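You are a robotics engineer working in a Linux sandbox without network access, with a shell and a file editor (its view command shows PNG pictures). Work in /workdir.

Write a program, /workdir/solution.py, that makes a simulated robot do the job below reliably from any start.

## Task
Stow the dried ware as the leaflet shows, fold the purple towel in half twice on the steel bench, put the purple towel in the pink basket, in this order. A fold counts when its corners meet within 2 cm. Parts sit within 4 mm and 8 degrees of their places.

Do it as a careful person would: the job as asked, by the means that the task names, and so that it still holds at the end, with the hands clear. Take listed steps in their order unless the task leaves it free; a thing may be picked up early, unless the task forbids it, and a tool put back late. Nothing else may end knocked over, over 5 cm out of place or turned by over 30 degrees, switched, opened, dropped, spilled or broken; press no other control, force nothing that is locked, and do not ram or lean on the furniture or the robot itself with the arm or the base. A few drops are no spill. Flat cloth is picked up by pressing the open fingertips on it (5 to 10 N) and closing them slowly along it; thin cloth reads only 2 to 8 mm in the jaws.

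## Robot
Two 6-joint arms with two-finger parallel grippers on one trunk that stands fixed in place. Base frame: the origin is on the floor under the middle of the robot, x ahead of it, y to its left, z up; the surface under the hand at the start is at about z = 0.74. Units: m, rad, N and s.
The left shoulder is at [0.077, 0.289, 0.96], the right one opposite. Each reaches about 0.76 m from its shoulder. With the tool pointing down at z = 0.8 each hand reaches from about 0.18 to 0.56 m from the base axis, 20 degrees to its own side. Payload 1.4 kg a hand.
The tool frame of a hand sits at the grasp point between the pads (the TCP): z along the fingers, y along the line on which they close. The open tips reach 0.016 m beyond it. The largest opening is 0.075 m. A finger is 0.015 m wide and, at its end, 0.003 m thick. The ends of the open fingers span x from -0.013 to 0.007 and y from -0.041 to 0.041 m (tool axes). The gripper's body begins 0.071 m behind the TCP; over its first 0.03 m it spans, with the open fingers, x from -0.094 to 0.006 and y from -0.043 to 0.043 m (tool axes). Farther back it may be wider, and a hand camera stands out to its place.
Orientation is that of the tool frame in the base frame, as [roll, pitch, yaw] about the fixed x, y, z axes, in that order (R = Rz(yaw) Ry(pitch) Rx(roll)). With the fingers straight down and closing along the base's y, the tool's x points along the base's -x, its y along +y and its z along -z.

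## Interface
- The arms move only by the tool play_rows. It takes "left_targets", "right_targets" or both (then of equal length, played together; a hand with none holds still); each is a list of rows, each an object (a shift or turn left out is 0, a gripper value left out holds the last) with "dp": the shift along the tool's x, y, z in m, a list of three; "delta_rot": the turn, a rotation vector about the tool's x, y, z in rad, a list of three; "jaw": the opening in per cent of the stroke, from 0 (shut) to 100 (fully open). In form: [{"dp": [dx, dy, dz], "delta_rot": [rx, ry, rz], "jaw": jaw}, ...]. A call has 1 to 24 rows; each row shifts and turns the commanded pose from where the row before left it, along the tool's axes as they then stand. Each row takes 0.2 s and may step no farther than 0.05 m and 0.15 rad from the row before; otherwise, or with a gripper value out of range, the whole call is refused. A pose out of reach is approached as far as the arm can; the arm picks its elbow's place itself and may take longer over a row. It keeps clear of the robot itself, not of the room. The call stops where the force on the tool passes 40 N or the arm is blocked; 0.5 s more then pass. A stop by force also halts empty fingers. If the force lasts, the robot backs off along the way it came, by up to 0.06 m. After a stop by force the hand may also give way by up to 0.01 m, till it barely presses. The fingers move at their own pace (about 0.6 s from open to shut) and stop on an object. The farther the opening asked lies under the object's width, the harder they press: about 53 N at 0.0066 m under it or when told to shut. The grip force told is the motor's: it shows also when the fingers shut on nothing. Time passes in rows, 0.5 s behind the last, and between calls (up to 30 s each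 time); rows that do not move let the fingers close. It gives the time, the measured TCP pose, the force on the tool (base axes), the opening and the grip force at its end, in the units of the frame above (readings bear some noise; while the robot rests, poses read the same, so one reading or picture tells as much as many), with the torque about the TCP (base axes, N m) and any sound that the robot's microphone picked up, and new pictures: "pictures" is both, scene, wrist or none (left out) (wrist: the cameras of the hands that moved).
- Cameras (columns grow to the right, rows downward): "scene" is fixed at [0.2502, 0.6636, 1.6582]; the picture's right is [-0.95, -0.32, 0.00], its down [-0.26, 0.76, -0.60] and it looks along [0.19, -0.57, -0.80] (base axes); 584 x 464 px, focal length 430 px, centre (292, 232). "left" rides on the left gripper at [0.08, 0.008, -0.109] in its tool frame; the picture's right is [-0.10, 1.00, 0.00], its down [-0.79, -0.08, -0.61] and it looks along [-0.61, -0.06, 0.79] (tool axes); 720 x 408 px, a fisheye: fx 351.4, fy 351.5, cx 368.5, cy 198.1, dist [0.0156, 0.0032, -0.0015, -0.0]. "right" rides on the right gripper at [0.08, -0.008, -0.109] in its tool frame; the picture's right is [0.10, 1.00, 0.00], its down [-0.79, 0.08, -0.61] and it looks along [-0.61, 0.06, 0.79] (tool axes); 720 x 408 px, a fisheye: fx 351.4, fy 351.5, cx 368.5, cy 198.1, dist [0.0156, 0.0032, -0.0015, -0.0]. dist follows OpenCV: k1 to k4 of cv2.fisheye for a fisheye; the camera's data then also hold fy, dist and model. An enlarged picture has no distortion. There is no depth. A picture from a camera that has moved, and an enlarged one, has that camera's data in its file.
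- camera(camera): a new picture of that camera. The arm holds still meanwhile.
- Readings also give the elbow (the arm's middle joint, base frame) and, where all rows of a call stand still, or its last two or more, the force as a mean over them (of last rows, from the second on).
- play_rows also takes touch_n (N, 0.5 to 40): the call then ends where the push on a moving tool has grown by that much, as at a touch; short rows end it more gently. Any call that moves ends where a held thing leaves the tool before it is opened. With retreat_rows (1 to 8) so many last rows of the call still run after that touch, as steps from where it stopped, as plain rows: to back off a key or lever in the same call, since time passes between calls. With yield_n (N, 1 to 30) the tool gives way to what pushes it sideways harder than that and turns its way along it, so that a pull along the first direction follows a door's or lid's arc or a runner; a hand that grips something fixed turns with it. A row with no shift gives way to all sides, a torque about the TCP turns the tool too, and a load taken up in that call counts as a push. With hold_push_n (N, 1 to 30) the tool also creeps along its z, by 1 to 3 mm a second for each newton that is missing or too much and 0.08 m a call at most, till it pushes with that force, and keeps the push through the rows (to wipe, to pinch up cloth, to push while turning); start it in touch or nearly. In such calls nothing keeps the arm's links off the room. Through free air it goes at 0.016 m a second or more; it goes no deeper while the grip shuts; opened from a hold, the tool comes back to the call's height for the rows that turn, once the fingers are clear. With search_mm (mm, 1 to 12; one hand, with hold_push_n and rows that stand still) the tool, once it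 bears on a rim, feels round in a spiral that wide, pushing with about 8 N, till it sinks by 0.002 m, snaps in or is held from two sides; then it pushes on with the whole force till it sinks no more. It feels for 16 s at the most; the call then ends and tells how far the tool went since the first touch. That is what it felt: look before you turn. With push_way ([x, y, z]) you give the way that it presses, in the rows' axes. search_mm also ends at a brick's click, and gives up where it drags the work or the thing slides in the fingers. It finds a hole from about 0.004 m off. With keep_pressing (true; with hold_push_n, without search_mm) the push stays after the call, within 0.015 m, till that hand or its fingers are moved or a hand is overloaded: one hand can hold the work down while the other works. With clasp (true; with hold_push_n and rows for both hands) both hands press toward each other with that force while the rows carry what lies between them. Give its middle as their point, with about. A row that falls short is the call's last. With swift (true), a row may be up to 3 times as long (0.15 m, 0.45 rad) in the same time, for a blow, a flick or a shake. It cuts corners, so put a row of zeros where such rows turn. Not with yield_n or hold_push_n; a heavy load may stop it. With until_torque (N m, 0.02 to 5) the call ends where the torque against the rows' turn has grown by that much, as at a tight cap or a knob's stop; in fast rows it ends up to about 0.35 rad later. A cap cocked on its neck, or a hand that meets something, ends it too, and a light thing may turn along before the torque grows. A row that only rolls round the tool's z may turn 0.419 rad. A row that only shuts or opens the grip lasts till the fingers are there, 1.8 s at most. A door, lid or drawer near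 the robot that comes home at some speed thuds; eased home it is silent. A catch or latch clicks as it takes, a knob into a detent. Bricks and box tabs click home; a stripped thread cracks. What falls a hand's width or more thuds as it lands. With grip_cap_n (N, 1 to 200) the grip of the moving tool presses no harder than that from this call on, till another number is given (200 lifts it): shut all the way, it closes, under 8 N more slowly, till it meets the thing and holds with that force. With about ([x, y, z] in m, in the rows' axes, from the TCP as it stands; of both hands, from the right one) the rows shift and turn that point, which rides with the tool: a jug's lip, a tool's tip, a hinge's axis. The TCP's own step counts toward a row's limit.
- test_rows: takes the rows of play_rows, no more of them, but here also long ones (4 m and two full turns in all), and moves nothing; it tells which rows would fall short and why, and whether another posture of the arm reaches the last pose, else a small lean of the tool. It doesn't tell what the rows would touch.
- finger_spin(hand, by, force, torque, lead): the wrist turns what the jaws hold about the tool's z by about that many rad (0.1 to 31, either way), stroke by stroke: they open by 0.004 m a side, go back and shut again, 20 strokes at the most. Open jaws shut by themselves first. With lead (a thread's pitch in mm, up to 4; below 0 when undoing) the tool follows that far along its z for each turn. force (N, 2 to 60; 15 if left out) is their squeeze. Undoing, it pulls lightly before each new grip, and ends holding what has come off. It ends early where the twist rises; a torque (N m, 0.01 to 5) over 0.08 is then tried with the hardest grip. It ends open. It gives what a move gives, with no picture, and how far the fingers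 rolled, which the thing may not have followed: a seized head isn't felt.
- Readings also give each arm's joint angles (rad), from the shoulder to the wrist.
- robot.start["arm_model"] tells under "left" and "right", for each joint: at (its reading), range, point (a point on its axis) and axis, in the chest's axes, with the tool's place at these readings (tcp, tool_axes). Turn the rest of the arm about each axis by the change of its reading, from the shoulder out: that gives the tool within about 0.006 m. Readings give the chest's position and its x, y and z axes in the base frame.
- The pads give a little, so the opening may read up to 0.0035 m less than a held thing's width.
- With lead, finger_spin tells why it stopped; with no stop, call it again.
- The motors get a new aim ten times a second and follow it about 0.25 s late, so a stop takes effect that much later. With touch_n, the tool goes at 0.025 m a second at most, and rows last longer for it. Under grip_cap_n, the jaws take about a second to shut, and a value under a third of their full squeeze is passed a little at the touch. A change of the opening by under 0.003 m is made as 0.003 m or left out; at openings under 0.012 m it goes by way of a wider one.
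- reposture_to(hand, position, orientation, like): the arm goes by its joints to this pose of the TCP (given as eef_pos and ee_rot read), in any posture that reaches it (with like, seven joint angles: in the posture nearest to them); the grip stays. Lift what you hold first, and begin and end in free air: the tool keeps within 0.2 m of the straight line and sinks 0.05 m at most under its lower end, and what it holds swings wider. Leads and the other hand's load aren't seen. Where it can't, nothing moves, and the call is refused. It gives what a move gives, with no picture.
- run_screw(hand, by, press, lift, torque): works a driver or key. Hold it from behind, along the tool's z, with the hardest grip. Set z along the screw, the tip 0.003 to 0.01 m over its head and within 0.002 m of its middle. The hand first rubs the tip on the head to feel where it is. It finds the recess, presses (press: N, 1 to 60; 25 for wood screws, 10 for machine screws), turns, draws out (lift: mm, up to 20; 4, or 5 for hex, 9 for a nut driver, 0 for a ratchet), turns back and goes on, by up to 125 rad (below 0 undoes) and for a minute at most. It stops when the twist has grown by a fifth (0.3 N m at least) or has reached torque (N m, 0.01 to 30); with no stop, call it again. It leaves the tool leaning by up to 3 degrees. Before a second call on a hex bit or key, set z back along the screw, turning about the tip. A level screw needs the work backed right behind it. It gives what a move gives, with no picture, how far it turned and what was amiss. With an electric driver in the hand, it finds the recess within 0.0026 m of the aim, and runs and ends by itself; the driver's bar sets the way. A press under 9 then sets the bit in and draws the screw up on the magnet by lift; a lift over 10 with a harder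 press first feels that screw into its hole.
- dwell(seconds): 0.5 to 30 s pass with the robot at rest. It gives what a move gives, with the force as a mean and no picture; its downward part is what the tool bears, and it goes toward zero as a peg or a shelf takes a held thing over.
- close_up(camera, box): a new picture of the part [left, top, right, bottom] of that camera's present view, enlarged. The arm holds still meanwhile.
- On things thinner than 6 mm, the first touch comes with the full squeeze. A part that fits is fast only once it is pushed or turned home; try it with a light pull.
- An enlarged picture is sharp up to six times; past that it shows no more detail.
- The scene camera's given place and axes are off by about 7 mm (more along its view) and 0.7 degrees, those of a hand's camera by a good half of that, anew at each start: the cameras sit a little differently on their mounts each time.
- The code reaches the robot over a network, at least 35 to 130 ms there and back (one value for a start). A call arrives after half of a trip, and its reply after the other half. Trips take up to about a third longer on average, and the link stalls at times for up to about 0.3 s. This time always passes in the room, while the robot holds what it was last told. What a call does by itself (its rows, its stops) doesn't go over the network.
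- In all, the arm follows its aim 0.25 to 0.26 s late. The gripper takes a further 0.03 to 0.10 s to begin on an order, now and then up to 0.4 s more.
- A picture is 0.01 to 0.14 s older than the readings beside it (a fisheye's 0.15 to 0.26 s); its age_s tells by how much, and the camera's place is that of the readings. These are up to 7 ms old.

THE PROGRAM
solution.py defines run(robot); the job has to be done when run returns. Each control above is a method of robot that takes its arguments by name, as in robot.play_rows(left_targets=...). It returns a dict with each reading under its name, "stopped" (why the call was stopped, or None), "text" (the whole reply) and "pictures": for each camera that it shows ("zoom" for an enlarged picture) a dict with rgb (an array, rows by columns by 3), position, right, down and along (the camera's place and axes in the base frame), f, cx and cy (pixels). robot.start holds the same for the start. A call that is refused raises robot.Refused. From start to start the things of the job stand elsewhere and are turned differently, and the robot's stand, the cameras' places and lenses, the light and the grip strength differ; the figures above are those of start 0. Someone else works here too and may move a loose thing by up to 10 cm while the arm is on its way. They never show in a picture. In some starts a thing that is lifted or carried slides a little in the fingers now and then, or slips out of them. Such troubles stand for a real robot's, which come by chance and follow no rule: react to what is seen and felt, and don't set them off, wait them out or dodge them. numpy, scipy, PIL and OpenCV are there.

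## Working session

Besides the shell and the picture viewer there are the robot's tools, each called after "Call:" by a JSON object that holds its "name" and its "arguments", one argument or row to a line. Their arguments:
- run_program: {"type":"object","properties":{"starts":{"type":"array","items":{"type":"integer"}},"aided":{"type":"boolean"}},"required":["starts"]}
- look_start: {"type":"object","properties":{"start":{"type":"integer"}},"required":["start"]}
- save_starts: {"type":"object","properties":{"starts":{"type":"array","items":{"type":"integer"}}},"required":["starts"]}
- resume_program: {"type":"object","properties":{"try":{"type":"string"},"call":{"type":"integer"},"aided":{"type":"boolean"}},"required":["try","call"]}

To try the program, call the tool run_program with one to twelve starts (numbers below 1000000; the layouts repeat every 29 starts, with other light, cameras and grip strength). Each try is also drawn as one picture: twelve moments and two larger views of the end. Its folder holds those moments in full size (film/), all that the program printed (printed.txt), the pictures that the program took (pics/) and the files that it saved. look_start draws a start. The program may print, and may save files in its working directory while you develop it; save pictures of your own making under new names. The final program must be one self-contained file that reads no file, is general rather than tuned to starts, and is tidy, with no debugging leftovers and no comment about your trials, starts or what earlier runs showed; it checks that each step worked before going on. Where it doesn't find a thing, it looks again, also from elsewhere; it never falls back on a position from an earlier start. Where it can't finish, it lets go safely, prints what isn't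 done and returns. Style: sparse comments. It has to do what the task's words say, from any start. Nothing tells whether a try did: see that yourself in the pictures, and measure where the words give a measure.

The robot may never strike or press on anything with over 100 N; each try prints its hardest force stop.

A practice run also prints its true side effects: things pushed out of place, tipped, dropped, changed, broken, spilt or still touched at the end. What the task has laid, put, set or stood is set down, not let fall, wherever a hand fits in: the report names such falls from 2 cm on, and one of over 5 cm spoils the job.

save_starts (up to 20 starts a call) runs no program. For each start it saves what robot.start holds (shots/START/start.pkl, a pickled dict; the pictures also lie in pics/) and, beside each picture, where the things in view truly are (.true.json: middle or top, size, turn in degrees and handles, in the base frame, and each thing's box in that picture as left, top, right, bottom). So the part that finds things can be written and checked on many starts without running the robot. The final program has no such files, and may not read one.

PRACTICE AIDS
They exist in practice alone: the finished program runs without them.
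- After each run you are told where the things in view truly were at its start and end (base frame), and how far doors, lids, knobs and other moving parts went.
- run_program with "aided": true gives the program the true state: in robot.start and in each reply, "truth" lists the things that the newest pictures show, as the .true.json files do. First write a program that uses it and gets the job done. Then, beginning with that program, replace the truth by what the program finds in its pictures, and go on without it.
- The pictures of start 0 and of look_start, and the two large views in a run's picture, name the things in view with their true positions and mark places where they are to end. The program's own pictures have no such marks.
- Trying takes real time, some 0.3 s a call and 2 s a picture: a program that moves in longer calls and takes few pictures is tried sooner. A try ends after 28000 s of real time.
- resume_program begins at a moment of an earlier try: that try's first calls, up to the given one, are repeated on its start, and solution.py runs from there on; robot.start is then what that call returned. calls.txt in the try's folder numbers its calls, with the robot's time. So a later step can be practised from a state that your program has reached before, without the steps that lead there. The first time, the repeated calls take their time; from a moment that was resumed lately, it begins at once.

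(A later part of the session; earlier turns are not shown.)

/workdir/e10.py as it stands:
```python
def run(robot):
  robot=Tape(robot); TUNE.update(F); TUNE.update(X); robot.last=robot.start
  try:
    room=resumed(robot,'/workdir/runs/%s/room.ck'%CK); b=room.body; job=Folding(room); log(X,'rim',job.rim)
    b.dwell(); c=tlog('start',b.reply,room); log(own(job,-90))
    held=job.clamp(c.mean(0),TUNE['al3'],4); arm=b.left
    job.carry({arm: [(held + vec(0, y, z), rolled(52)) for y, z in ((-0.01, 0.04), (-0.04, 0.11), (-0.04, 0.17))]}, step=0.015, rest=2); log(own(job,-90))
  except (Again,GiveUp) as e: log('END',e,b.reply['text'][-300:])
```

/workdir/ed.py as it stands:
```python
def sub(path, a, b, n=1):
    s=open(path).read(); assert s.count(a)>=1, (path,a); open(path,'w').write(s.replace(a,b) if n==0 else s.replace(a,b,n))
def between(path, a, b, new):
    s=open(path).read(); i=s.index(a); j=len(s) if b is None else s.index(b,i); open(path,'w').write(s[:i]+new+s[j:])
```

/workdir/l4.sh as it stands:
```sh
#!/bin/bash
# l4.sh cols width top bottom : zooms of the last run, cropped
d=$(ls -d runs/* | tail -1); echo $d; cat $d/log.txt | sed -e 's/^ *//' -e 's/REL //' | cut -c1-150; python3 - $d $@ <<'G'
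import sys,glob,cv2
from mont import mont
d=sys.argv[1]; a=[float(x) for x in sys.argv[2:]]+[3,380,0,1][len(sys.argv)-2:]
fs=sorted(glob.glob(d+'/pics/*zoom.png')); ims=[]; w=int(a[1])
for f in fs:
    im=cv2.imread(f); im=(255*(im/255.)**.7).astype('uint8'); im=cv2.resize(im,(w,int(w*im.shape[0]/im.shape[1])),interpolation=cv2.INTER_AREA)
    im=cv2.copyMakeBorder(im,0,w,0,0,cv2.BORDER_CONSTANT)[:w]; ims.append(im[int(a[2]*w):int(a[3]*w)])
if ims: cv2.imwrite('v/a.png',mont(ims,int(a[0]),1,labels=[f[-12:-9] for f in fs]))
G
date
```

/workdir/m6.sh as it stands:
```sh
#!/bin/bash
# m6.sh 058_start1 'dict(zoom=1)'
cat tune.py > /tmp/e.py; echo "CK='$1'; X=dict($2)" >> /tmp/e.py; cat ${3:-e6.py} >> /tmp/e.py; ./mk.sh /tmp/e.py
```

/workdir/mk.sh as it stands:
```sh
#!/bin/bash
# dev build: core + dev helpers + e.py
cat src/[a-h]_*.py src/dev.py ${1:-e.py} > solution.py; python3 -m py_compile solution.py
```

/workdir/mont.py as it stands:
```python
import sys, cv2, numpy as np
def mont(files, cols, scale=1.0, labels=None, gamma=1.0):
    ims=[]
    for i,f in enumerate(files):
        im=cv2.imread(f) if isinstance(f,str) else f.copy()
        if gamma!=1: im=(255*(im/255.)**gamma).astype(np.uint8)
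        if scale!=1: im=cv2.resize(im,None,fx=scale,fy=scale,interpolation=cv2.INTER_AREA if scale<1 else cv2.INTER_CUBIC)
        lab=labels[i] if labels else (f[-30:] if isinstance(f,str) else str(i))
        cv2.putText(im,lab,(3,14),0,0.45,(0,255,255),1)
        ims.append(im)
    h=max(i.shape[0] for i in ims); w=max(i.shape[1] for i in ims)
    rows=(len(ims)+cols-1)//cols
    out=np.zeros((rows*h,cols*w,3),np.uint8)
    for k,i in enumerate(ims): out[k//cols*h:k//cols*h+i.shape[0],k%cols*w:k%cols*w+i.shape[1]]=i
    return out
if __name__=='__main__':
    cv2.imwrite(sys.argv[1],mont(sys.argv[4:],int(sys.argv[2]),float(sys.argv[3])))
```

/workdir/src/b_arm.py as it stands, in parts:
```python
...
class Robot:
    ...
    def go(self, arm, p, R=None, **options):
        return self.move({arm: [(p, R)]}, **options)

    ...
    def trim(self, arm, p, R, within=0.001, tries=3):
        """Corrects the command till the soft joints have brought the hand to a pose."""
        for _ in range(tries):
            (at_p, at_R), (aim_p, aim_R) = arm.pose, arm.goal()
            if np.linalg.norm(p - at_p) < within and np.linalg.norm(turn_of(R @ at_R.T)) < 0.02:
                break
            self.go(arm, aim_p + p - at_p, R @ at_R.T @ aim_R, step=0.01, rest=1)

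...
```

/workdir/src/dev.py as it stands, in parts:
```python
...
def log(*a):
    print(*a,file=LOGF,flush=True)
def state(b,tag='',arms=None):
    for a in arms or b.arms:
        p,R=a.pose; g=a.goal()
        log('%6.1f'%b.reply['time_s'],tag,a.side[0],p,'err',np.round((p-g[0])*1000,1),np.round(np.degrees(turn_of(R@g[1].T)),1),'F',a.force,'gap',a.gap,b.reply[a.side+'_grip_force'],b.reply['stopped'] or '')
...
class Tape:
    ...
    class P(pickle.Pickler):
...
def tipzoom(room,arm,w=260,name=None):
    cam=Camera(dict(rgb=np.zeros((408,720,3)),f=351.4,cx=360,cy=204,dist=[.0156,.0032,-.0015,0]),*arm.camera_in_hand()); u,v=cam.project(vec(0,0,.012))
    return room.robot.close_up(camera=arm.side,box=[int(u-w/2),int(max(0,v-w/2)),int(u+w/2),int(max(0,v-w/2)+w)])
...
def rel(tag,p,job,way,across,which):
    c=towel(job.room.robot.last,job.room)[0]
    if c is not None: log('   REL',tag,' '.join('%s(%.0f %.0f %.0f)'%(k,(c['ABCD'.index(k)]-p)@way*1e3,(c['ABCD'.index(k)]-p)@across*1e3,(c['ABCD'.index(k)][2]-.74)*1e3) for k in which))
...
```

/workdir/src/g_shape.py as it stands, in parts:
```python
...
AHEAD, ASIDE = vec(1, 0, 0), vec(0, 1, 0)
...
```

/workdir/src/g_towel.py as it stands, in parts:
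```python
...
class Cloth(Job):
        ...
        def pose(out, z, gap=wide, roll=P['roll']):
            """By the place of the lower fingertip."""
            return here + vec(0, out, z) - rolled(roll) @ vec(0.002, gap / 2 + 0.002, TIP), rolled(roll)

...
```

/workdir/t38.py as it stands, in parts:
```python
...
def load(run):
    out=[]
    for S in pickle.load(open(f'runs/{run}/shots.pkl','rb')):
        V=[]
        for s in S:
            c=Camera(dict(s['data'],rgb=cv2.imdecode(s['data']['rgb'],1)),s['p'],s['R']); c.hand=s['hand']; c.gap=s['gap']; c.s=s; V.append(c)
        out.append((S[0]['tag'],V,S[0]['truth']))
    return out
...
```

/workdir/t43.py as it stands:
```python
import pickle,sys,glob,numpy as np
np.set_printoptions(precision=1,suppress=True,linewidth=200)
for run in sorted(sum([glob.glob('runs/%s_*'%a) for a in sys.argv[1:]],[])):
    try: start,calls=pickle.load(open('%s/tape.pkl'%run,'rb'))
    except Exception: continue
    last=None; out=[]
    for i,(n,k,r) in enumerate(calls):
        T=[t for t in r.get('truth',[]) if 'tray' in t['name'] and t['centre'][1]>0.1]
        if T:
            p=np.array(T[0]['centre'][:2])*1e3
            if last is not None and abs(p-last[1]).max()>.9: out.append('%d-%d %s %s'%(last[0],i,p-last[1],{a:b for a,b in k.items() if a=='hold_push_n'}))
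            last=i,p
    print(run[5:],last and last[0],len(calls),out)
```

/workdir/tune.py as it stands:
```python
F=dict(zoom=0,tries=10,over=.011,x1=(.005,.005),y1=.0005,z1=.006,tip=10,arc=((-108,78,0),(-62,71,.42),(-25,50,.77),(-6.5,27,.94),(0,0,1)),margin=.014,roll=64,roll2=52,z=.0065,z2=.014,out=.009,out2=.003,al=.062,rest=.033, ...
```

```bash
cd /workdir; python3 t43.py 069 | cut -c1-200; grep -h -E "REL (in|gap)" runs/069_*/log.txt | head -40
```

```text
069_start116 233 240 ['123-124 [ 0. -1.] {}', '126-127 [ 1. -7.] {}']
069_start117 193 200 ['124-125 [ 1. -2.] {}', '127-128 [ 0. -5.] {}', '187-188 [ 0. -1.] {}']
069_start118 182 183 ['134-135 [ 1. -4.] {}', '137-138 [ 0. -4.] {}', '166-167 [ 0. -1.] {}']
069_start119 189 196 ['134-135 [ 1. -3.] {}', '137-138 [ 0. -5.] {}', '184-185 [ 0. -1.] {}']
069_start120 270 271 ['126-127 [ 1. -5.] {}', '129-130 [ 0. -4.] {}']
069_start121 183 190 ['130-131 [ 0. -1.] {}', '133-134 [ 1. -6.] {}', '178-179 [ 0. -1.] {}']
069_start122 161 168 ['110-111 [ 0. -5.] {}', '156-157 [ 1. -4.] {}']
069_start123 37 38 []
069_start124 140 141 []
069_start125 164 171 ['111-112 [ 0. -1.] {}', '114-115 [ 1. -7.] {}']
069_start127 180 187 ['112-113 [ 0. -1.] {}', '115-116 [ 1. -8.] {}', "157-158 [0. 1.] {'hold_push_n': 5}", '172-173 [ 0. -1.] {}']
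069_start129 50 51 []
   REL in [1.8 7.2 6.5] [ 1.1  1.5 -0.6]
   REL gap 3.8 [ 2.9 -4.4 16.3]
   REL in [ 1.  10.1  6.7] [-1.6 -0.6  0.6]
   REL gap 3.2 [-0.  13.8 18. ]
   REL in [1.3 9.  7.7] [-1.2  0.9  0.7]
   REL gap 6.2 [ 1.7 -0.4 21.9]
   REL in [-0.8  6.4  5. ] [ 1.1  0.7 -0.9]
   REL gap 3.5 [-0.6 -8.5 14.5]
   REL in [-2.1  8.4  5.6] [-0.9 -2.5 -0.5]
   REL gap 5.6 [-4.3 -0.6 18.2]
   REL in [-0.1  6.4  5.8] [ 2.4  0.2 -0.5]
   REL gap 3.2 [ 1.  -8.  16.1]
   REL in [-0.1  6.5  5.1] [0.7 0.6 1.3]
   REL gap 6.7 [ 0.1 -7.7 15.5]
   REL in [-0.3  7.1  5.6] [ 2.   0.9 -0.2]
   REL gap 3.7 [-0.2 -8.6 15. ]
   REL in [0.7 8.4 6. ] [0.3 1.2 5. ]
   REL gap 4.8 [ 1.5 -3.6 19.8]
   REL in [1.7 5.9 6.5] [ 0.   1.  -0.9]
   REL gap 3.0 [ 2.  -8.9 15.7]
   REL in [0.6 8.5 6.5] [0.  2.5 2.3]
   REL gap 3.9 [ 0.9 -4.4 21.2]
   REL in [0.3 9.4 6.7] [-0.7 -1.3 -0.9]
   REL gap 3.9 [ 1.3 -1.3 23.1]
   REL in [-0.7  9.9  8.1] [-0.4  0.   0. ]
   REL gap 3.9 [ 1.9 -0.3 22.6]
   REL in [-0.3  8.5  6.1] [-2.2  2.5  3. ]
   REL gap 3.9 [ 0.9 -3.1 22.8]
   REL in [-1.6  9.3  7.3] [-0.6  0.6 -0.2]
   REL gap 3.9 [ 1.6 -2.6 22.5]
   REL in [1.8 7.3 7.1] [ 1.5  0.7 -1.4]
   REL gap 3.2 [ 2.3 -8.2 15.3]
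   REL in [0.2 9.8 6.4] [-0.2  3.1 -0.9]
   REL gap 5.3 [ 1.1 -2.9 19.8]
   REL in [0.4 7.9 5.1] [2.6 2.3 1. ]
   REL gap 3.7 [-0.  -3.1 17.2]
   REL in [0.2 8.3 5.3] [-0.8  3.2  4.1]
   REL gap 5.9 [ 1.4 -2.5 18.9]
   REL in [0.1 7.1 5.3] [0.8 0.2 0.4]
   REL gap 3.4 [ 0.8 -7.7 15.7]
```

```bash
cd /workdir; sed -n 140,430p src/c_sight.py
```

```text
        return self.p + self.R @ vec(*local)


def purple(rgb):
    r, g, b = np.moveaxis(cv2.GaussianBlur(rgb, (0, 0), 1).astype(np.float32) + 4, -1, 0)
    return cv2.morphologyEx(((r > 1.2 * g) & (b > 1.5 * g) & (b > 1.1 * r)).astype(np.uint8), cv2.MORPH_OPEN, np.ones((3, 3))) > 0


def grid(*ranges):
    """All mixes of up to six ranges (half width, step) as rows of shift and turn."""
    axes = [np.arange(-round(r[0] / r[1]), round(r[0] / r[1]) + 1) * r[1] if r else [0.0] for r in ranges]
    return np.stack(np.meshgrid(*axes, *[[0.0]] * (6 - len(axes)), indexing="ij"), -1).reshape(-1, 6)


def twists(p, R=np.eye(3)):
    """Velocity at the origin and spin for shifts along, and turns about, the axes R at p."""
    return np.block([[R, np.cross(p, R.T).T], [np.zeros((3, 3)), R]])


class View(Camera):
    """A hand's picture; x is the slack in the arm's joints when it was taken."""

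    SLACK = np.radians([0.12, 0.1, 0.12, 0.2, 0.15, 0.15])

    def __init__(self, data, arm):
        super().__init__(data)
        self.arm, self.q, self.gap = arm, arm.q, arm.gap
        self.load = arm.chain.load(self.q, arm.burden)
        self.x, self.mean, self.spread = np.zeros(6), np.zeros(6), self.SLACK
        self.zoom = self.f[0] / 351
        self.grain = max(1.0, self.zoom / 2)
        self.image = cv2.GaussianBlur(self.rgb.astype(np.float32), (0, 0), 0.7 * self.grain)
        self.marks, self.maps = {}, {}
        self.update()
        self.mask()

    def update(self):
        arm = self.arm
        frames = arm.chain.frames(self.q + arm.bent(self.load, self.x))
        t, R = frames[-1]
        self.hand = p, R = arm.placed(t + R @ Chain.TCP_AT, R @ Chain.TCP_AXES)
        mp, mR = arm.camera_in_hand()
        self.p, self.R = p + R @ mp, R @ mR
        points, axes = arm.placed(np.array([t + r @ c for (t, r), c in zip(frames, Chain.AXIS_AT)]),
                                  np.array([r @ a for (_, r), a in zip(frames, arm.chain.axes)]).T)
        joints = np.r_[np.cross(points, axes.T).T, axes]
        self.twists = np.c_[joints, twists(arm.foot + arm.x[6:9])[:, :5], twists(self.p, R),
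                            joints[:, 1:4] * self.load[1:4], joints]

    def mask(self, margin=4):
        """Works out which pixels the gripper leaves clear."""
        clear = np.ones(self.rgb.shape[:2], np.uint8)
        for hull in [(FINGER_HULL + vec(0, self.gap / 2, 0)) * (1, s, 1) for s in (1, -1)] + [PALM_HULL]:
            points = np.concatenate([(hull[:, None] * t + hull * (1 - t)).reshape(-1, 3) for t in (0.25, 0.5, 1)])
            pixels = self.project(self.hand[0] + points @ self.hand[1].T).clip(-5000, 5000)
            cv2.fillConvexPoly(clear, cv2.convexHull(pixels.astype(np.int32)), 0)
        if self.dist is not None:
            rows, columns = np.indices(clear.shape)
            clear[np.hypot(columns - self.centre[0], rows - self.centre[1]) > 385] = 0
        self.room = cv2.distanceTransform(np.pad(clear, 1), cv2.DIST_L2, 3)[1:-1, 1:-1] / self.zoom - margin

    def shed(self):
        """Frees the picture; the traced edges stay."""
        self.data = self.rgb = self.image = self.room = self.maps = None

    def frame_of(self, thing):
        return self.hand if thing.kind is FINGERS else (thing.p, thing.R)

    def edges(self, thing, rows):
        """Where outline rows lie in the room, as this camera sees them."""
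        p, R = self.frame_of(thing)
        P, T = p + rows[:, :3] @ R.T, rows[:, 3:6] @ R.T
        return P + rows[:, 9:] * unit(np.cross(P - self.p, T)), T

    def hidden(self, P, things):
        out = np.zeros(len(P), bool)
        for thing in things:
            eye, local = (self.p - thing.p) @ thing.R, (P - thing.p) @ thing.R
            for radius, z in thing.kind.discs:
                t = (z - eye[2]) / np.minimum(local[:, 2] - eye[2], -1e-6)
                out |= (t > 0) & (t < 1) & (np.linalg.norm((eye + t[:, None] * (local - eye))[:, :2], axis=1) < radius + 0.003)
        return out

    def edge_map(self, sense, tolerance):
        """At half size and for 16 directions: how clear an edge of this sense lies within tolerance."""
        key = (*sense, tolerance)
        if key not in self.maps:
            small = cv2.GaussianBlur(cv2.resize(self.image, None, fx=0.5, fy=0.5, interpolation=cv2.INTER_AREA),
                                     (0, 0), 0.5 * self.grain)
            level = cv2.blur(small, (5, 5)) + 15
            slope = (cv2.Sobel(small, -1, 1, 0) + 1j * cv2.Sobel(small, -1, 0, 1)) / (8 * level)
            g = slope @ sense.astype(np.float32) if sense.any() else np.sqrt((slope ** 2).mean(-1))
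            strength = np.abs(g) ** 2 / (np.abs(g) ** 2 + 0.035 ** 2)
            size = 1 + 2 * round(tolerance * self.zoom / 2)
            disc = cv2.getStructuringElement(cv2.MORPH_ELLIPSE, (size, size))
            layers = []
            for a in np.arange(16) * np.pi / 8:
                c = np.cos(np.angle(g) - a)
                layers.append(cv2.dilate((255 * strength * (c.clip(0) if sense.any() else c) ** 12).astype(np.uint8), disc))
            self.maps[key] = np.array(layers)
        return self.maps[key]

    def tried(self, thing, rows, trials):
        """Pixels and directions of outline rows for each trial (shift, turn) of a thing."""
        P, T = self.edges(thing, rows)
        R = Rotation.from_rotvec(trials[:, 3:] @ thing.axes.T).as_matrix().transpose(0, 2, 1)
        moved = thing.pivot + trials[:, None, :3] @ thing.axes.T + (P - thing.pivot) @ R
        u = self.project(moved)
        return u, unit(self.project(moved + 1e-4 * T @ R) - u)

    def sharpness(self, thing, rows, trials):
        """For each trial: how steeply the picture changes across the outline, from 0 to 1."""
        if "slopes" not in self.maps:
            level = np.log(self.image + 15) * self.grain / 8
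            self.maps["slopes"] = cv2.Sobel(level, -1, 1, 0), cv2.Sobel(level, -1, 0, 1)
        u, t = self.tried(thing, rows, trials)
        g = sample(self.maps["slopes"][1], u) * t[..., :1] - sample(self.maps["slopes"][0], u) * t[..., 1:]
        m = np.where(rows[:, 6:9].any(1), (g * rows[:, 6:9]).sum(-1).clip(0), np.sqrt((g ** 2).mean(-1)))
        return (m / (m + 0.04)).mean(1)

    def polish(self, thing, others=(), first=1500):
        """Searches a thing's spread for the sharpest fit of its fine outline; gives how far that fit stands out."""
        chance, spread = np.random.default_rng(0), thing.spread
        for count in (first, *[250] * 9):
            rows = self.visible(thing, others, thing.kind.detail)
            if len(rows) < 0.17 * len(thing.kind.detail):
                return 0.0
            trials = np.r_[np.zeros((1, 6)), chance.normal(size=(count, 6)) * spread]
            score = np.concatenate([self.sharpness(thing, rows, part) for part in np.array_split(trials, count // 800 + 1)])
            best = (300 * score - (((thing.x + trials - thing.mean) / thing.spread) ** 2).sum(1) / 2).argmax()
            thing.x = thing.x + trials[best]
            spread = spread * (0.4 if count == first else 0.7)
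        around = chance.normal(size=(100, 6)) * (0.008, 0.008, 0.008, 0, 0, 0)
        return score[best] - np.median(self.sharpness(thing, rows, around))

    def votes(self, thing, trials, tolerance=3, most=48, least=0.4):
        """For each trial (shift, turn) of a thing: the share of its outline that lies on edges."""
        rows = thing.outline[::int(np.ceil(len(thing.outline) / most))]
        out = []
        for part in np.array_split(trials, len(trials) // 2000 + 1):
            u, t = self.tried(thing, rows, part)
            way = np.round(np.arctan2(t[..., 0], -t[..., 1]) * 8 / np.pi).astype(int) % 16
            x, y = np.moveaxis(u.clip(0, self.size - 1).astype(int), -1, 0)
            seen = self.sees(u) & ((self.room[y, x] > 0) | (thing.kind is FINGERS))
            score = np.zeros(seen.shape)
            for sense in np.unique(rows[:, 6:9], axis=0):
                k = (rows[:, 6:9] == sense).all(1)
                score[:, k] = self.edge_map(sense, tolerance)[way[:, k], y[:, k] // 2, x[:, k] // 2] / 255
            out.append((score * seen).sum(1) / np.maximum(seen.sum(1) + 0.08 * len(rows), least * len(rows)))
        return np.concatenate(out)

    def visible(self, thing, others=(), rows=None):
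        """The rows of a thing's outline that this picture can show."""
        rows = thing.outline if rows is None else rows
        P, _ = self.edges(thing, rows)
        u = self.project(P)
        seen = self.sees(u, 4)
        if thing.kind is not FINGERS:
            seen &= (sample(self.room, u) > 0) & ~self.hidden(P, [o for o in others if o is not thing])
            for radius, z in thing.kind.discs[:1]:
                eye, local = (self.p - thing.p) @ thing.R, rows[:, :3]
                cross = eye + (z - eye[2]) / np.minimum(local[:, 2:] - eye[2], -1e-6) * (local - eye)
                seen &= (local[:, 2] > z - 0.01) | (np.linalg.norm(cross[:, :2], axis=1) < radius - 0.012)
        return rows[seen]

    def profiles(self, thing, reach, others=()):
        """Edge strength across each visible outline point, at half-pixel steps out to reach."""
        rows = self.visible(thing, others)
        P, T = self.edges(thing, rows)
        u = self.project(P)
        t = unit(self.project(P + 1e-4 * T) - u)
        n = t[:, ::-1] * (-1, 1)
        half = int(np.ceil(2 * reach * self.zoom / self.grain)) + 2
        steps = np.arange(-half, half + 1) * 0.5 * self.grain
        along = vec(-2, -1, 0, 1, 2)[:, None] * self.grain
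        shades = sample(self.image, u[:, None, None] + steps[:, None, None] * n[:, None, None]
                        + along * t[:, None, None]).mean(2)
        slope = (shades[:, 2:] - shades[:, :-2]) / (ndimage.uniform_filter1d(shades, 17, axis=1)[:, 1:-1] + 15)
        sense = rows[:, None, 6:9]
        score = np.where(sense.any(-1), (slope * sense).sum(-1), np.sqrt((slope ** 2).mean(-1)))
        return rows, u, n, steps[1:-1], score

    def trace(self, thing, reach, others=()):
        """The edges found near a thing's outline, and how many were looked for."""
        rows, u, n, steps, score = self.profiles(thing, reach, others)
        a, b, c = score[:, :-2], score[:, 1:-1], score[:, 2:]
        worth = np.where((b >= a) & (b > c) & (b > 0.018), b / (np.abs(b) + 0.15), 0)
        worth = worth * np.exp(-(steps[1:-1] / (reach * self.zoom)) ** 2)
        i, k = np.arange(len(u)), worth.argmax(1)
        a, b, c, found = a[i, k], b[i, k], c[i, k], worth[i, k] > 0
        offset = steps[k + 1] + 0.25 * self.grain * (a - c) / np.minimum(a - 2 * b + c, -1e-9)
        return (rows[found], (u + offset[:, None] * n)[found], n[found]), len(rows)

    def misfit(self, thing, marks):
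        """Misfit of traced edges (fisheye pixels) and its change with the thing's motion."""
        rows, u, n = marks
        P, _ = self.edges(thing, rows)
        seen = self.project(P + np.r_[np.zeros((1, 3)), 1e-5 * np.eye(3)][:, None])
        across = ((seen - u) * n).sum(-1) / self.zoom
        g = (across[1:] - across[0]).T / 1e-5
        return across[0], np.c_[g, np.cross(P, g)]

    def normal_equations(self, thing, marks, scale):
        r, W = self.misfit(thing, marks)
        w = 1 / (1 + (r / scale) ** 2) ** 2 / (0.25 * max(scale, 1) ** 2) / (1 + len(r) / 12)
        return W.T @ (W * w[:, None]), W.T @ (r * w)

    def fit(self, thing, reaches=(8, 4, 2, 2), others=()):
        """Fits one thing to this picture; gives the share of its visible outline that agrees, and that size."""
        for reach in reaches:
            marks, count = self.trace(thing, reach, others)
            for _ in range(2):
                A, b = self.normal_equations(thing, marks, 0.6 * reach)
                T = thing.twists * thing.spread
                thing.x -= thing.spread * np.linalg.solve(T.T @ A @ T + np.eye(6),
                                                          T.T @ b + (thing.x - thing.mean) / thing.spread)
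        return self.agreement(thing, others)

    def agreement(self, thing, others=()):
        marks, count = self.trace(thing, 2, others)
        return (np.abs(self.misfit(thing, marks)[0]) < 1).sum() / max(count, 1), count / len(thing.outline)

    def spot(self, kind, around, span, spread, others=(), step=0.006, heights=None, turns=None, R=None, most=8):
        """Things of a kind within span of a place, each fitted to this picture: (agreement, thing), best first."""
        probe = Thing(kind, around, R)
        trials = grid((span, step), (span, step), heights, None, None, turns)
        places = probe.p + trials[:, :3]
        trials = trials[(np.linalg.norm(places - self.p, axis=1) < 0.75) & self.sees(self.project(places), -80 * self.zoom)]
        if not len(trials):
            return []
        score, found = self.votes(probe, trials, 4, 32), []
        for _ in range(most):
            if score.max() < 0.3:
                break
            best = trials[score.argmax()]
            thing = Thing(kind, around, R, spread)
            thing.x, thing.mean = best.copy(), best * (1, 1, 0, 0, 0, 1)
            share, seen = self.fit(thing, others=others)
            share *= min(1, seen / 0.55)
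            score[np.linalg.norm(trials[:, :2] - best[:2], axis=1) < (0.06 if share > 0.85 else 0.02)] = 0
            found.append((share, thing))
        found.sort(key=lambda f: -f[0])
        return [f for i, f in enumerate(found) if all(dist(f[1].p, g[1].p) > 0.03 for g in found[:i])]

    def align(self, things, others, doubt):
        """Turns the camera, by up to doubt (rad), till known things lie on their edges."""
        parts = []
        for thing in things:
            rows = self.visible(thing, others)
            P, T = self.edges(thing, rows)
            parts.append(np.c_[P - self.p, T, rows[:, 6:9], np.zeros(len(P))])
        rows = np.concatenate(parts + [np.zeros((0, 10))])
        if len(rows) < 20:
            return
        whole = Thing(Kind("all", rows), self.p, spread=np.r_[[0.2 * doubt] * 3, [doubt] * 3])
        trials = grid(None, None, None, *[(doubt, 0.012)] * 3)
        score = self.votes(whole, trials, 4, 120, 0.8) * (1 - 0.05 * (trials ** 2).sum(1) / doubt ** 2)
        whole.x = trials[score.argmax()].copy()
        self.fit(whole, (8, 5, 3, 2) if doubt > 0.03 else (5, 3, 2))
        self.p, self.R = self.p - whole.R.T @ whole.x[:3], whole.R.T @ self.R


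FINGERS = Kind("fingers", None)


def adjust(views, scales=(1.0, 1.0)):
    """Fits the arms' calibrations and the things' places to all traced edges at once."""
    blocks = list(dict.fromkeys([b for view in views for b in (view.arm, view, *view.marks)]))
    ends = np.cumsum([len(b.x) for b in blocks])
    index = {b: np.arange(end - len(b.x), end) for b, end in zip(blocks, ends)}
    for scale in scales:
        H = np.eye(ends[-1])
        g = np.concatenate([(b.x - b.mean) / b.spread for b in blocks])
        for view in views:
            view.update()
            for thing, marks in view.marks.items():
                A, b = view.normal_equations(thing, marks, scale)
                T = np.c_[-view.twists, thing.twists] * np.r_[view.arm.spread, view.spread, thing.spread]
                if thing.kind is FINGERS:
                    T[:, :11] = T[:, 17:] = 0
                i = np.r_[index[view.arm], index[view], index[thing]]
                H[np.ix_(i, i)] += T.T @ A @ T
                g[i] += T.T @ b
        step = np.linalg.solve(H, g)
        for b in blocks:
            b.x = b.x - b.spread * step[index[b]]
    for view in views:
        view.update()
```

```bash
cd /workdir; cat > t44.py <<'E'
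import pickle,sys,numpy as np
from scipy.spatial.transform import Rotation as Ro
np.set_printoptions(precision=1,suppress=True,linewidth=200)
for run,a,b in (('069_start118',130,140),('069_start120',122,131),('069_start127',108,117)):
    start,calls=pickle.load(open('runs/%s/tape.pkl'%run,'rb')); print(run); p0=None
    for i,(n,k,r) in list(enumerate(calls))[a:b]:
        if 'left_eef_pos' not in r: print(i,n); continue
        R=Ro.from_euler('xyz',r['left_ee_rot']).as_matrix(); p=np.array(r['left_eef_pos'])+R@(0.002,r['left_finger_gap']/2+.002,.016)
        rows=k.get('left_targets',[]); d=sum((R@np.array(x.get('dp',[0,0,0])) for x in rows),np.zeros(3))
        T=[t for t in r.get('truth',[]) if 'tray' in t['name'] and t['centre'][1]>0.1]
        print(i,n,len(rows),'cmd',d*1e3,'tip',p*1e3,'roll %.1f'%np.degrees(np.arctan2(-R[1,2],-R[2,2])),'gap %.1f'%(r['left_finger_gap']*1e3),np.array(r['left_force']),T and round(T[0]['centre'][1]*1e3,1))
E
python3 t44.py
```

```text
069_start118
130 play_rows 10 cmd [-31.3 -79.1 -57.8] tip [353.5 209.3 877.1] roll 0.4 gap 75.0 [ 2.7 -0.4  0.5] 310.0
131 camera
132 play_rows 0 cmd [0. 0. 0.] tip [353.4 209.2 877.1] roll 0.4 gap 75.0 [ 2.1 -0.9 -0.3] 310.0
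133 play_rows 16 cmd [  21.9   18.6 -119.4] tip [376.9 203.  752.7] roll 64.9 gap 49.9 [-0.2 -0.7  2.3] 310.0
134 camera
135 play_rows 4 cmd [  0.3 -15.8 -21.6] tip [378.5 185.3 741.6] roll 67.9 gap 49.6 [0.  3.5 7.9] 306.0
136 play_rows 2 cmd [0.2 5.2 1.1] tip [377.6 190.6 741.7] roll 64.5 gap 49.8 [ 1.9 -2.1  1.1] 306.0
137 play_rows 2 cmd [1.2 2.  0.4] tip [377.7 191.5 741.4] roll 63.7 gap 49.8 [-0.5 -0.8  1.4] 306.0
138 play_rows 9 cmd [ -1.9 -37.4   0.2] tip [380.3 156.1 740.2] roll 66.6 gap 49.8 [0.9 2.5 5.4] 302.0
139 play_rows 2 cmd [-0.9  4.9  0.9] tip [379.1 159.5 740.2] roll 64.4 gap 49.8 [ 1.9 -0.6  0.9] 302.0
069_start120
122 play_rows 10 cmd [-31.9 -85.3 -52.2] tip [345.1  92.2 873.7] roll 4.9 gap 75.0 [ 3.3 -3.  -0.4] 210.0
123 camera
124 play_rows 0 cmd [0. 0. 0.] tip [345.   92.2 873.7] roll 4.9 gap 75.0 [ 2.9 -1.4  0.9] 210.0
125 play_rows 16 cmd [  16.5   35.7 -126.1] tip [362.5 103.5 759.3] roll 67.6 gap 50.1 [-1.2 -0.4  1. ] 210.0
126 camera
127 play_rows 4 cmd [ -0.5 -17.  -21.6] tip [364.5  84.2 747.5] roll 70.3 gap 49.8 [-1.6  5.1  8. ] 205.0
128 play_rows 2 cmd [0.4 5.8 0.8] tip [366.6  89.  748.4] roll 67.1 gap 49.8 [ 1.1 -2.6  1.1] 205.0
129 play_rows 2 cmd [-1.7  2.4 -0.6] tip [365.5  91.2 748.4] roll 67.0 gap 49.5 [ 2.  -2.5  2.3] 205.0
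130 play_rows 9 cmd [ -0.4 -40.2   4.4] tip [367.   53.  749.3] roll 70.2 gap 49.8 [-0.2  4.8  7.8] 201.0
069_start127
108 play_rows 10 cmd [-24.5 -79.4 -56.8] tip [367.9 145.8 873.4] roll 2.4 gap 75.0 [ 2.4 -1.  -0.5] 260.0
109 camera
110 play_rows 0 cmd [0. 0. 0.] tip [367.9 145.7 873.5] roll 2.4 gap 75.0 [ 2.1 -0.4 -0.3] 260.0
111 play_rows 16 cmd [  15.1   32.7 -123.8] tip [386.5 158.  758.4] roll 65.1 gap 50.0 [-1.3 -0.4  1. ] 260.0
112 camera
113 play_rows 4 cmd [ -0.5 -16.3 -21.4] tip [386.6 138.5 745.1] roll 67.6 gap 49.6 [-0.3  3.6  6.9] 259.0
114 play_rows 2 cmd [-1.7  4.   1.4] tip [386.5 143.  746.1] roll 65.3 gap 49.6 [ 1.6 -1.6  0.7] 259.0
115 play_rows 2 cmd [-1.6  1.   0.2] tip [385.  144.  746.2] roll 64.3 gap 49.6 [ 1.1 -1.1  1.5] 259.0
116 play_rows 9 cmd [  2.3 -36.7   2.5] tip [386.4 107.2 746.7] roll 67.7 gap 49.6 [0.6 2.9 5.2] 251.0
```

```bash
cd /workdir; cp src/g_towel.py old_g_towel_074.py; python3 - <<'E'
from ed import *
between('src/g_towel.py',"        # The other hand presses the towel down","        stages = np.linspace","""        state(body, 'ready', [arm])
        body.go(arm, *pose(0.04, 0.018), step=0.01, rest=1)
        state(body, 'mid', [arm])
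        body.go(arm, *pose(0.04, P['z']), step=0.01, rest=1)
        state(body, 'low', [arm])
        body.trim(arm, *pose(0.04, P['z']), 0.001, 2)
        state(body, 'trim', [arm])
        body.go(arm, *pose(P['out'], P['z']), step=0.005, rest=1)
        state(body, 'in', [arm])
        body.trim(arm, *pose(P['out'], P['z']), 0.002, 1)
        state(body, 'trim', [arm])
        log('   REL in', ((arm.p - pose(0, 0)[0]) * 1e3).round(1))
        rel('under', here, self, AHEAD, ASIDE, 'ABCD')
        P.get('zoom') and tipzoom(self.room, arm, 400)
        body.go(arm, *pose(P['out'], P['z2']), step=0.003)
        state(body, 'up', [arm])
""")
E
./m6.sh 069_start127 "zoom=1" e10.py
```

```text
(no output)
```

Call:
{"name": "resume_program", "arguments": {
  "try": "069_start127",
  "call": 136,
  "aided": true
}}

```text
start 127: the program ran to its end; ended at 298 s after 17 calls; force stops 0; side effects: none; picture: runs/075_start127/film.png
truly, at the start (base frame, m): ware stand middle [0.645, -0.131, 0.881], turned -90.0 degrees; large nesting basin middle [0.472, -0.582, 0.773], turned -90.0 degrees; small nesting basin middle [0.315, -0.445, 0.77], turned -90.0 degrees; blue-rimmed rice bowl middle [0.4, 0.26, 0.771], turned -90.0 degrees; blue-rimmed rice bowl middle [0.289, 0.361, 0.771], turned -90.0 degrees; blue-rimmed rice bowl middle [0.289, 0.159, 0.771], turned -90.0 degrees; blue-rimmed rice bowl middle [0.511, 0.361, 0.771], turned -90.0 degrees; blue-rimmed rice bowl middle [0.511, 0.159, 0.771], turned -90.0 degrees; blue-rimmed rice bowl middle [0.29, -0.618, 0.771], turned -90.0 degrees; short ladle middle [0.629, -0.52, 0.753], turned -90.0 degrees; short ladle middle [0.685, -0.56, 0.753], turned 90.0 degrees; short ladle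 middle [0.741, -0.52, 0.753], turned -90.0 degrees; purple towel middle [0.362, -0.138, 0.755], its own corners [[0.415, -0.178, 0.741], [0.387, -0.082, 0.741], [0.278, -0.046, 0.742], [0.32, -0.294, 0.745]], 45% lying open; steel bench top [0.62, -0.33, 0.74], turned -90.0 degrees; ware basket top [0.674, 0.225, 0.744], turned -89.0 degrees; blue draining tray middle [0.4, 0.26, 0.745], turned -90.0 degrees
truly, at the end (base frame, m): ware stand middle [0.645, -0.131, 0.881], turned -90.0 degrees; large nesting basin middle [0.472, -0.582, 0.773], turned -90.0 degrees; small nesting basin middle [0.315, -0.445, 0.77], turned -90.0 degrees; blue-rimmed rice bowl middle [0.638, -0.004, 0.784], turned -114.0 degrees; blue-rimmed rice bowl middle [0.638, -0.004, 0.812], turned 156.0 degrees; blue-rimmed rice bowl middle [0.638, -0.004, 0.803], turned 44.0 degrees; blue-rimmed rice bowl middle [0.638, -0.004, 0.793], turned -159.0 degrees; blue-rimmed rice bowl middle [0.638, -0.004, 0.775], turned -23.0 degrees; blue-rimmed rice bowl middle [0.29, -0.618, 0.771], turned -90.0 degrees; short ladle middle [0.629, -0.52, 0.753], turned -90.0 degrees; short ladle middle [0.685, -0.56, 0.753], turned 90.0 degrees; short ladle middle [0.741, -0.52, 0.753], turned -90.0 degrees; purple towel middle [0.394, 0.057, 0.752], its own corners [[0.462, 0.119, 0.753], [0.465, 0.114, 0.755], [0.475, 0.1, 0.769], [0.456, 0.12, 0.75]], 27% lying open; steel bench top [0.62, -0.33, 0.74], turned -90.0 degrees; ware basket top [0.674, 0.225, 0.744], turned -89.0 degrees; blue draining tray middle [0.401, 0.251, 0.745], turned -90.0 degrees
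```

```bash
cd /workdir; ./l4.sh 3 380 0 1
```

```text
runs/075_start127
{'zoom': 1} rim 0.10643236271648979
272.9 start 463 135 7 | 459 134 11 | 471 121 27 | 456 135 5 open 0.26 top 30 gap 0.0 0.0
B(-4 -1 4) C(8 -14 20) D(-7 0 -2) top 30 MAX 30
before A(46 29 7) B(42 28 11) C(54 15 27) D(39 29 5)
279.6 ready l [0.4112 0.1644 0.8018] err [-1.7  2.1 -2.2] [ 1.  -0.2 -0.3] F [-1.  -0.5  2.1] gap 0.0602 0.1 
281.7 mid l [0.4116 0.1477 0.7917] err [-2.   1.  -1.8] [ 0.2  0.1 -0.7] F [-0.3  1.   1.5] gap 0.0602 0.0 
282.9 low l [0.4113 0.1474 0.7817] err [-2.3  0.8 -0.3] [ 0.   0.1 -0.8] F [-2.5  0.6  3.1] gap 0.06 0.0 
283.9 trim l [0.4141 0.1465 0.7824] err [-1.8  0.7  0. ] [ 0.1 -0.2 -0.9] F [-1.2  0.2  0.4] gap 0.0602 0.0 
286.1 in l [0.4135 0.1179 0.7817] err [-0.1  2.3 -0.4] [ 0.5 -0.6 -0.6] F [-0.5  1.8  3. ] gap 0.06 0.0 
287.2 trim l [0.4122 0.1148 0.7821] err [-1.6  1.5 -0.3] [ 0.3 -0.2 -0.7] F [0.1 0.5 1.9] gap 0.0602 0.1 
in [-1.6  8.2  6.4]
under A(42 20 8) B(41 17 12) C(56 3 27) D(35 19 5)
288.8 up l [0.4115 0.1172 0.7865] err [-2.1  1.6 -3. ] [ 0.4  0.4 -0.5] F [ 0.3 -1.3 -2.6] gap 0.0602 0.1 
shut A(40 17 12) B(43 13 13) C(58 -0 29) D(36 16 5)
gap 3.6 [ 0.   0.3 19.4]
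END not all layers are in the fingers 0
right_grip_force: 40.0
right_joint angles: [-0.119, -0.051, 0.0, 1.925, 1.307, 1.609, -0.093]
right_elbow: [0.0672, -0.301, 1.2241]
left joints allow a turn about the tool's z of: [2.443, -1.745]
chest position: [-0.0, 0.0001, 0.9601]
chest axes: [[1.0, 0.0, 0.0], [0.0, 1.0, 0.0], [0.0, 0.0, 1.0]]
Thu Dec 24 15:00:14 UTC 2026
```

```bash
cd /workdir; cat > t44.py <<'E'
import pickle,sys,numpy as np
from scipy.spatial.transform import Rotation as Ro
np.set_printoptions(precision=0,suppress=True,linewidth=200)
run,a,b=sys.argv[1],int(sys.argv[2]),int(sys.argv[3]); side=sys.argv[4] if len(sys.argv)>4 else 'left'
start,calls=pickle.load(open('runs/%s/tape.pkl'%run,'rb'))
rd=lambda r:(np.array(r[side+'_eef_pos']),Ro.from_euler('xyz',r[side+'_ee_rot']).as_matrix())
p,R=rd(start); out=[]
for i,(n,k,r) in enumerate(calls):
    if n!='play_rows' or side+'_targets' not in k: continue
    for x in k[side+'_targets']:
        p=p+R@np.array(x.get('dp',[0,0,0])); R=R@Ro.from_rotvec(x.get('delta_rot',[0,0,0])).as_matrix()
    q,Q=rd(r)
    if a<=i<b: out.append('%d%s%s%s%s'%(i,'H' if 'hold_push_n' in k else '','S' if r['stopped'] else '',(q-p)*1e3,np.degrees(Ro.from_matrix(Q@R.T).as_rotvec())))
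    if r['stopped'] or 'hold_push_n' in k or np.linalg.norm(q-p)>.02: p,R=q,Q
print(' '.join(out).replace('.','').replace('-0','0').replace('  ',' '))
E
python3 t44.py 069_start127 45 175; python3 t44.py 069_start118 60 140
```

```text
45[-4 3 -5][ 1 1 -1] 46[-3 2 -3][ 0 1 0] 47[0 0 1][0 0 0] 48[-1 -1 0][0 0 0] 50[-1 -1 -1][-1 0 0] 51[-1 -1 0][0 0 0] 52[0 -1 -2][0 0 1] 53[-5 3 -9][1 1 0] 54[-3 1 -6][0 1 0] 55[0 0 1][0 0 0] 56[1 1 0][ 0 0 -1] 58[ 0 0 0][ 0 0 0] 59[-2 -2 -1][0 0 0] 62[0 1 2][ 0 0 0] 65[1 1 2][ 0 0 0] 66[ 0 2 0][ 0 0 0] 67[1 1 3][ 0 0 0] 68H[1 1 3][ 0 0 0] 69H[ 3 -3 1][-1 -1 0] 70[-2 4 -6][ 1 0 0] 71[-1 2 -7][ 1 1 -1] 72[0 -2 -5][1 1 0] 73[-2 -2 -1][ 0 1 -1] 76[-2 -2 -4][1 1 0] 77[-2 -2 0][ 0 1 -1] 80[-5 1 -1][ 0 1 0] 81[-6 2 -3][ 0 1 0] 82[-5 2 -2][ 0 1 0] 84[-4 2 3][ 0 1 0] 85H[-4 2 6][ 0 1 0] 86H[-2 3 0][1 0 0] 87H[0 0 0][0 0 0] 88[ 2 -2 -3][0 0 0] 89[ 2 -1 -2][0 0 0] 90[ 2 -2 -1][0 0 0] 93[ 1 -1 -1][0 0 0] 96[ 1 -1 2][0 0 0] 97[ 2 -1 1][0 0 0] 98[ 1 -1 0][0 0 0] 99[ 1 0 3][0 0 0] 100H[ 1 0 3][0 0 0] 101H[0 2 0][ 1 0 0] 102H[0 2 0][ 1 0 0] 103[ 1 -1 -7][-1 0 0] 104[ 2 0 -6][-1 0 0] 105[ 2 0 -10][-1 0 0] 108[ 2 0 -8][-1 1 0] 111[ 1 -1 -10][-1 1 0] 113[ 2 -4 -2][-3 0 -1] 114[ 3 -5 -2][-3 -1 -1] 115[ 3 -5 -2][-3 -1 -1] 116[ 2 -4 -1][-3 0 -1] 117[ 3 -6 -1][-3 -1 0] 118[ 1 -3 -8][-1 0 0] 119[ 0 -10 0][-4 0 -1] 120[ 2 2 -6][-2 1 0] 121[ 3  1 -10][-1 1 0] 122[ 0 0 -7][-2 1 0] 123[0 -2 -4][-2 1 0] 124[ 0 -3 -5][-2 1 0] 125[ 0 -2 -9][0 1 0] 127[ 0 -4 -8][-1 0 0] 128[ 0 -5 -10][-1 1 0] 129[ 0 -4 -9][-1 0 0] 130[ 1 -3 -11][-1 1 0] 131[ 0 -3 -12][-1 1 0] 132[ 1 -1 -12][-1 1 0] 133[ 2 -1 -10][-2 1 0] 136[ 0 -2 -6][-1 1 0] 139[ 0 -3 -5][-1 1 0] 140[ 0 -3 1][0 0 0] 141[ 1 -4 3][-1 0 0] 142[-2 -1 7][1 1 0] 143H[ 2 -4 16][0 0 0] 144H[-2 5 0][ 1 0 0] 145H[-2 2 0][1 0 0]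 146[ 1 -4 -6][-2 0 0] 147[ 2 -3 -7][-2 0 0] 148[ 3 -1 -12][-3 0 0] 151[ 1 -3 -4][-2 0 0] 154[ 2 -5 -3][-3 0 0] 155[ 3 -10 -1][-3 0 0] 156[ 6 -19 -2][-5 0 0] 157[ 7 -19  6][-5 -1 0] 158H[0 0 2][ 0 0 0] 159H[-1 5 -1][ 1 0 0] 160H[-1 5 -1][1 0 0] 161[-3 1 -7][0 1 0] 162[-2 1 -8][ 0 1 0] 163[ 1 1 -5][0 1 0] 166[-1 0 -3][0 1 0] 169[ 1 0 -9][0 1 0] 171[-4 0 -6][0 1 0] 173[-4 0 -1][-1 1 0] 174[-7 -1 -2][-2 2 -1]
62[-1 -1 3][0 0 0] 63[0 0 0][0 0 0] 64[ 1 0 3][ 0 0 0] 65H[0 0 1][0 0 0] 66H[ 1 -2 0][ 0 0 0] 67H[ 1 0 0][0 0 0] 68[ 1 1 -4][ 0 0 0] 69[-1 0 -4][ 0 0 0] 70[ 3 1 -5][ 0 0 0] 73[ 3 2 -1][ 0 0 0] 76[ 0 2 -2][ 0 0 0] 77[ 0 2 -4][ 0 0 0] 79[ 1 2 0][ 0 0 0] 80H[ 1 2 0][ 0 0 0] 81H[ 4 -2 -1][0 -1 0] 82[-2 3 -3][0 0 0] 83[-1 1 -3][ 0 0 0] 84[ 1 3 -8][0 1 0] 85[-1 0 -1][-1 1 0] 88[-5 1 -2][0 2 0] 89[-5 1 -4][0 2 0] 90[-6 1 -5][0 2 0] 92[-4 2 2][0 1 0] 93H[-3 2 4][0 1 0] 94H[-1 -2 -6][0 1 0] 95H[ 0 0 0][0 0 0] 96[0 0 -6][ 0 0 0] 97[-2 2 -3][ 1 0 0] 98[ 1 0 -1][ 1 0 0] 101[-2 3 -2][ 1 0 0] 104[-1 1 -3][ 1 0 0] 105[-1 2 -2][ 1 0 0] 106[0 3 -4][ 1 0 0] 107[ 1 4 -1][ 1 0 0] 108H[ 1 4 -1][ 1 0 0] 109H[-2 1 0][ 0 0 0] 110[ 2 0 -4][0 0 0] 111[ 2 1 -3][0 0 0] 112[0 2 -5][-1 0 0] 115[-1 2 -6][0 0 0] 118[ 2 -1 -2][-1 0 0] 119[ 2 -1 -4][-1 0 0] 120[ 1 0 -6][-1 0 1] 121[ 2 -1 -2][-1 0 1] 122H[ 2 -1 -2][-1 0 1] 123H[1 4 0][ 1 -1 0] 124H[ 1 1 0][ 1 0 0] 125[-1 -1 -5][-1 1 0] 126[0 0 -7][-1 1 0] 127[ 2 0 -10][-2 1 0] 130[ 1 1 -8][-2 1 -1] 133[ -1 -3 -12][-1 1 0] 135[ 0 -5 -1][-4 0 0] 136[-1 -7 -2][-5 1 -1] 137[-2 -8 -3][-5 1 -1] 138[ 1 -5 -1][-3 0 -1] 139[ 1 -8 -2][-4 0 -1]
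```

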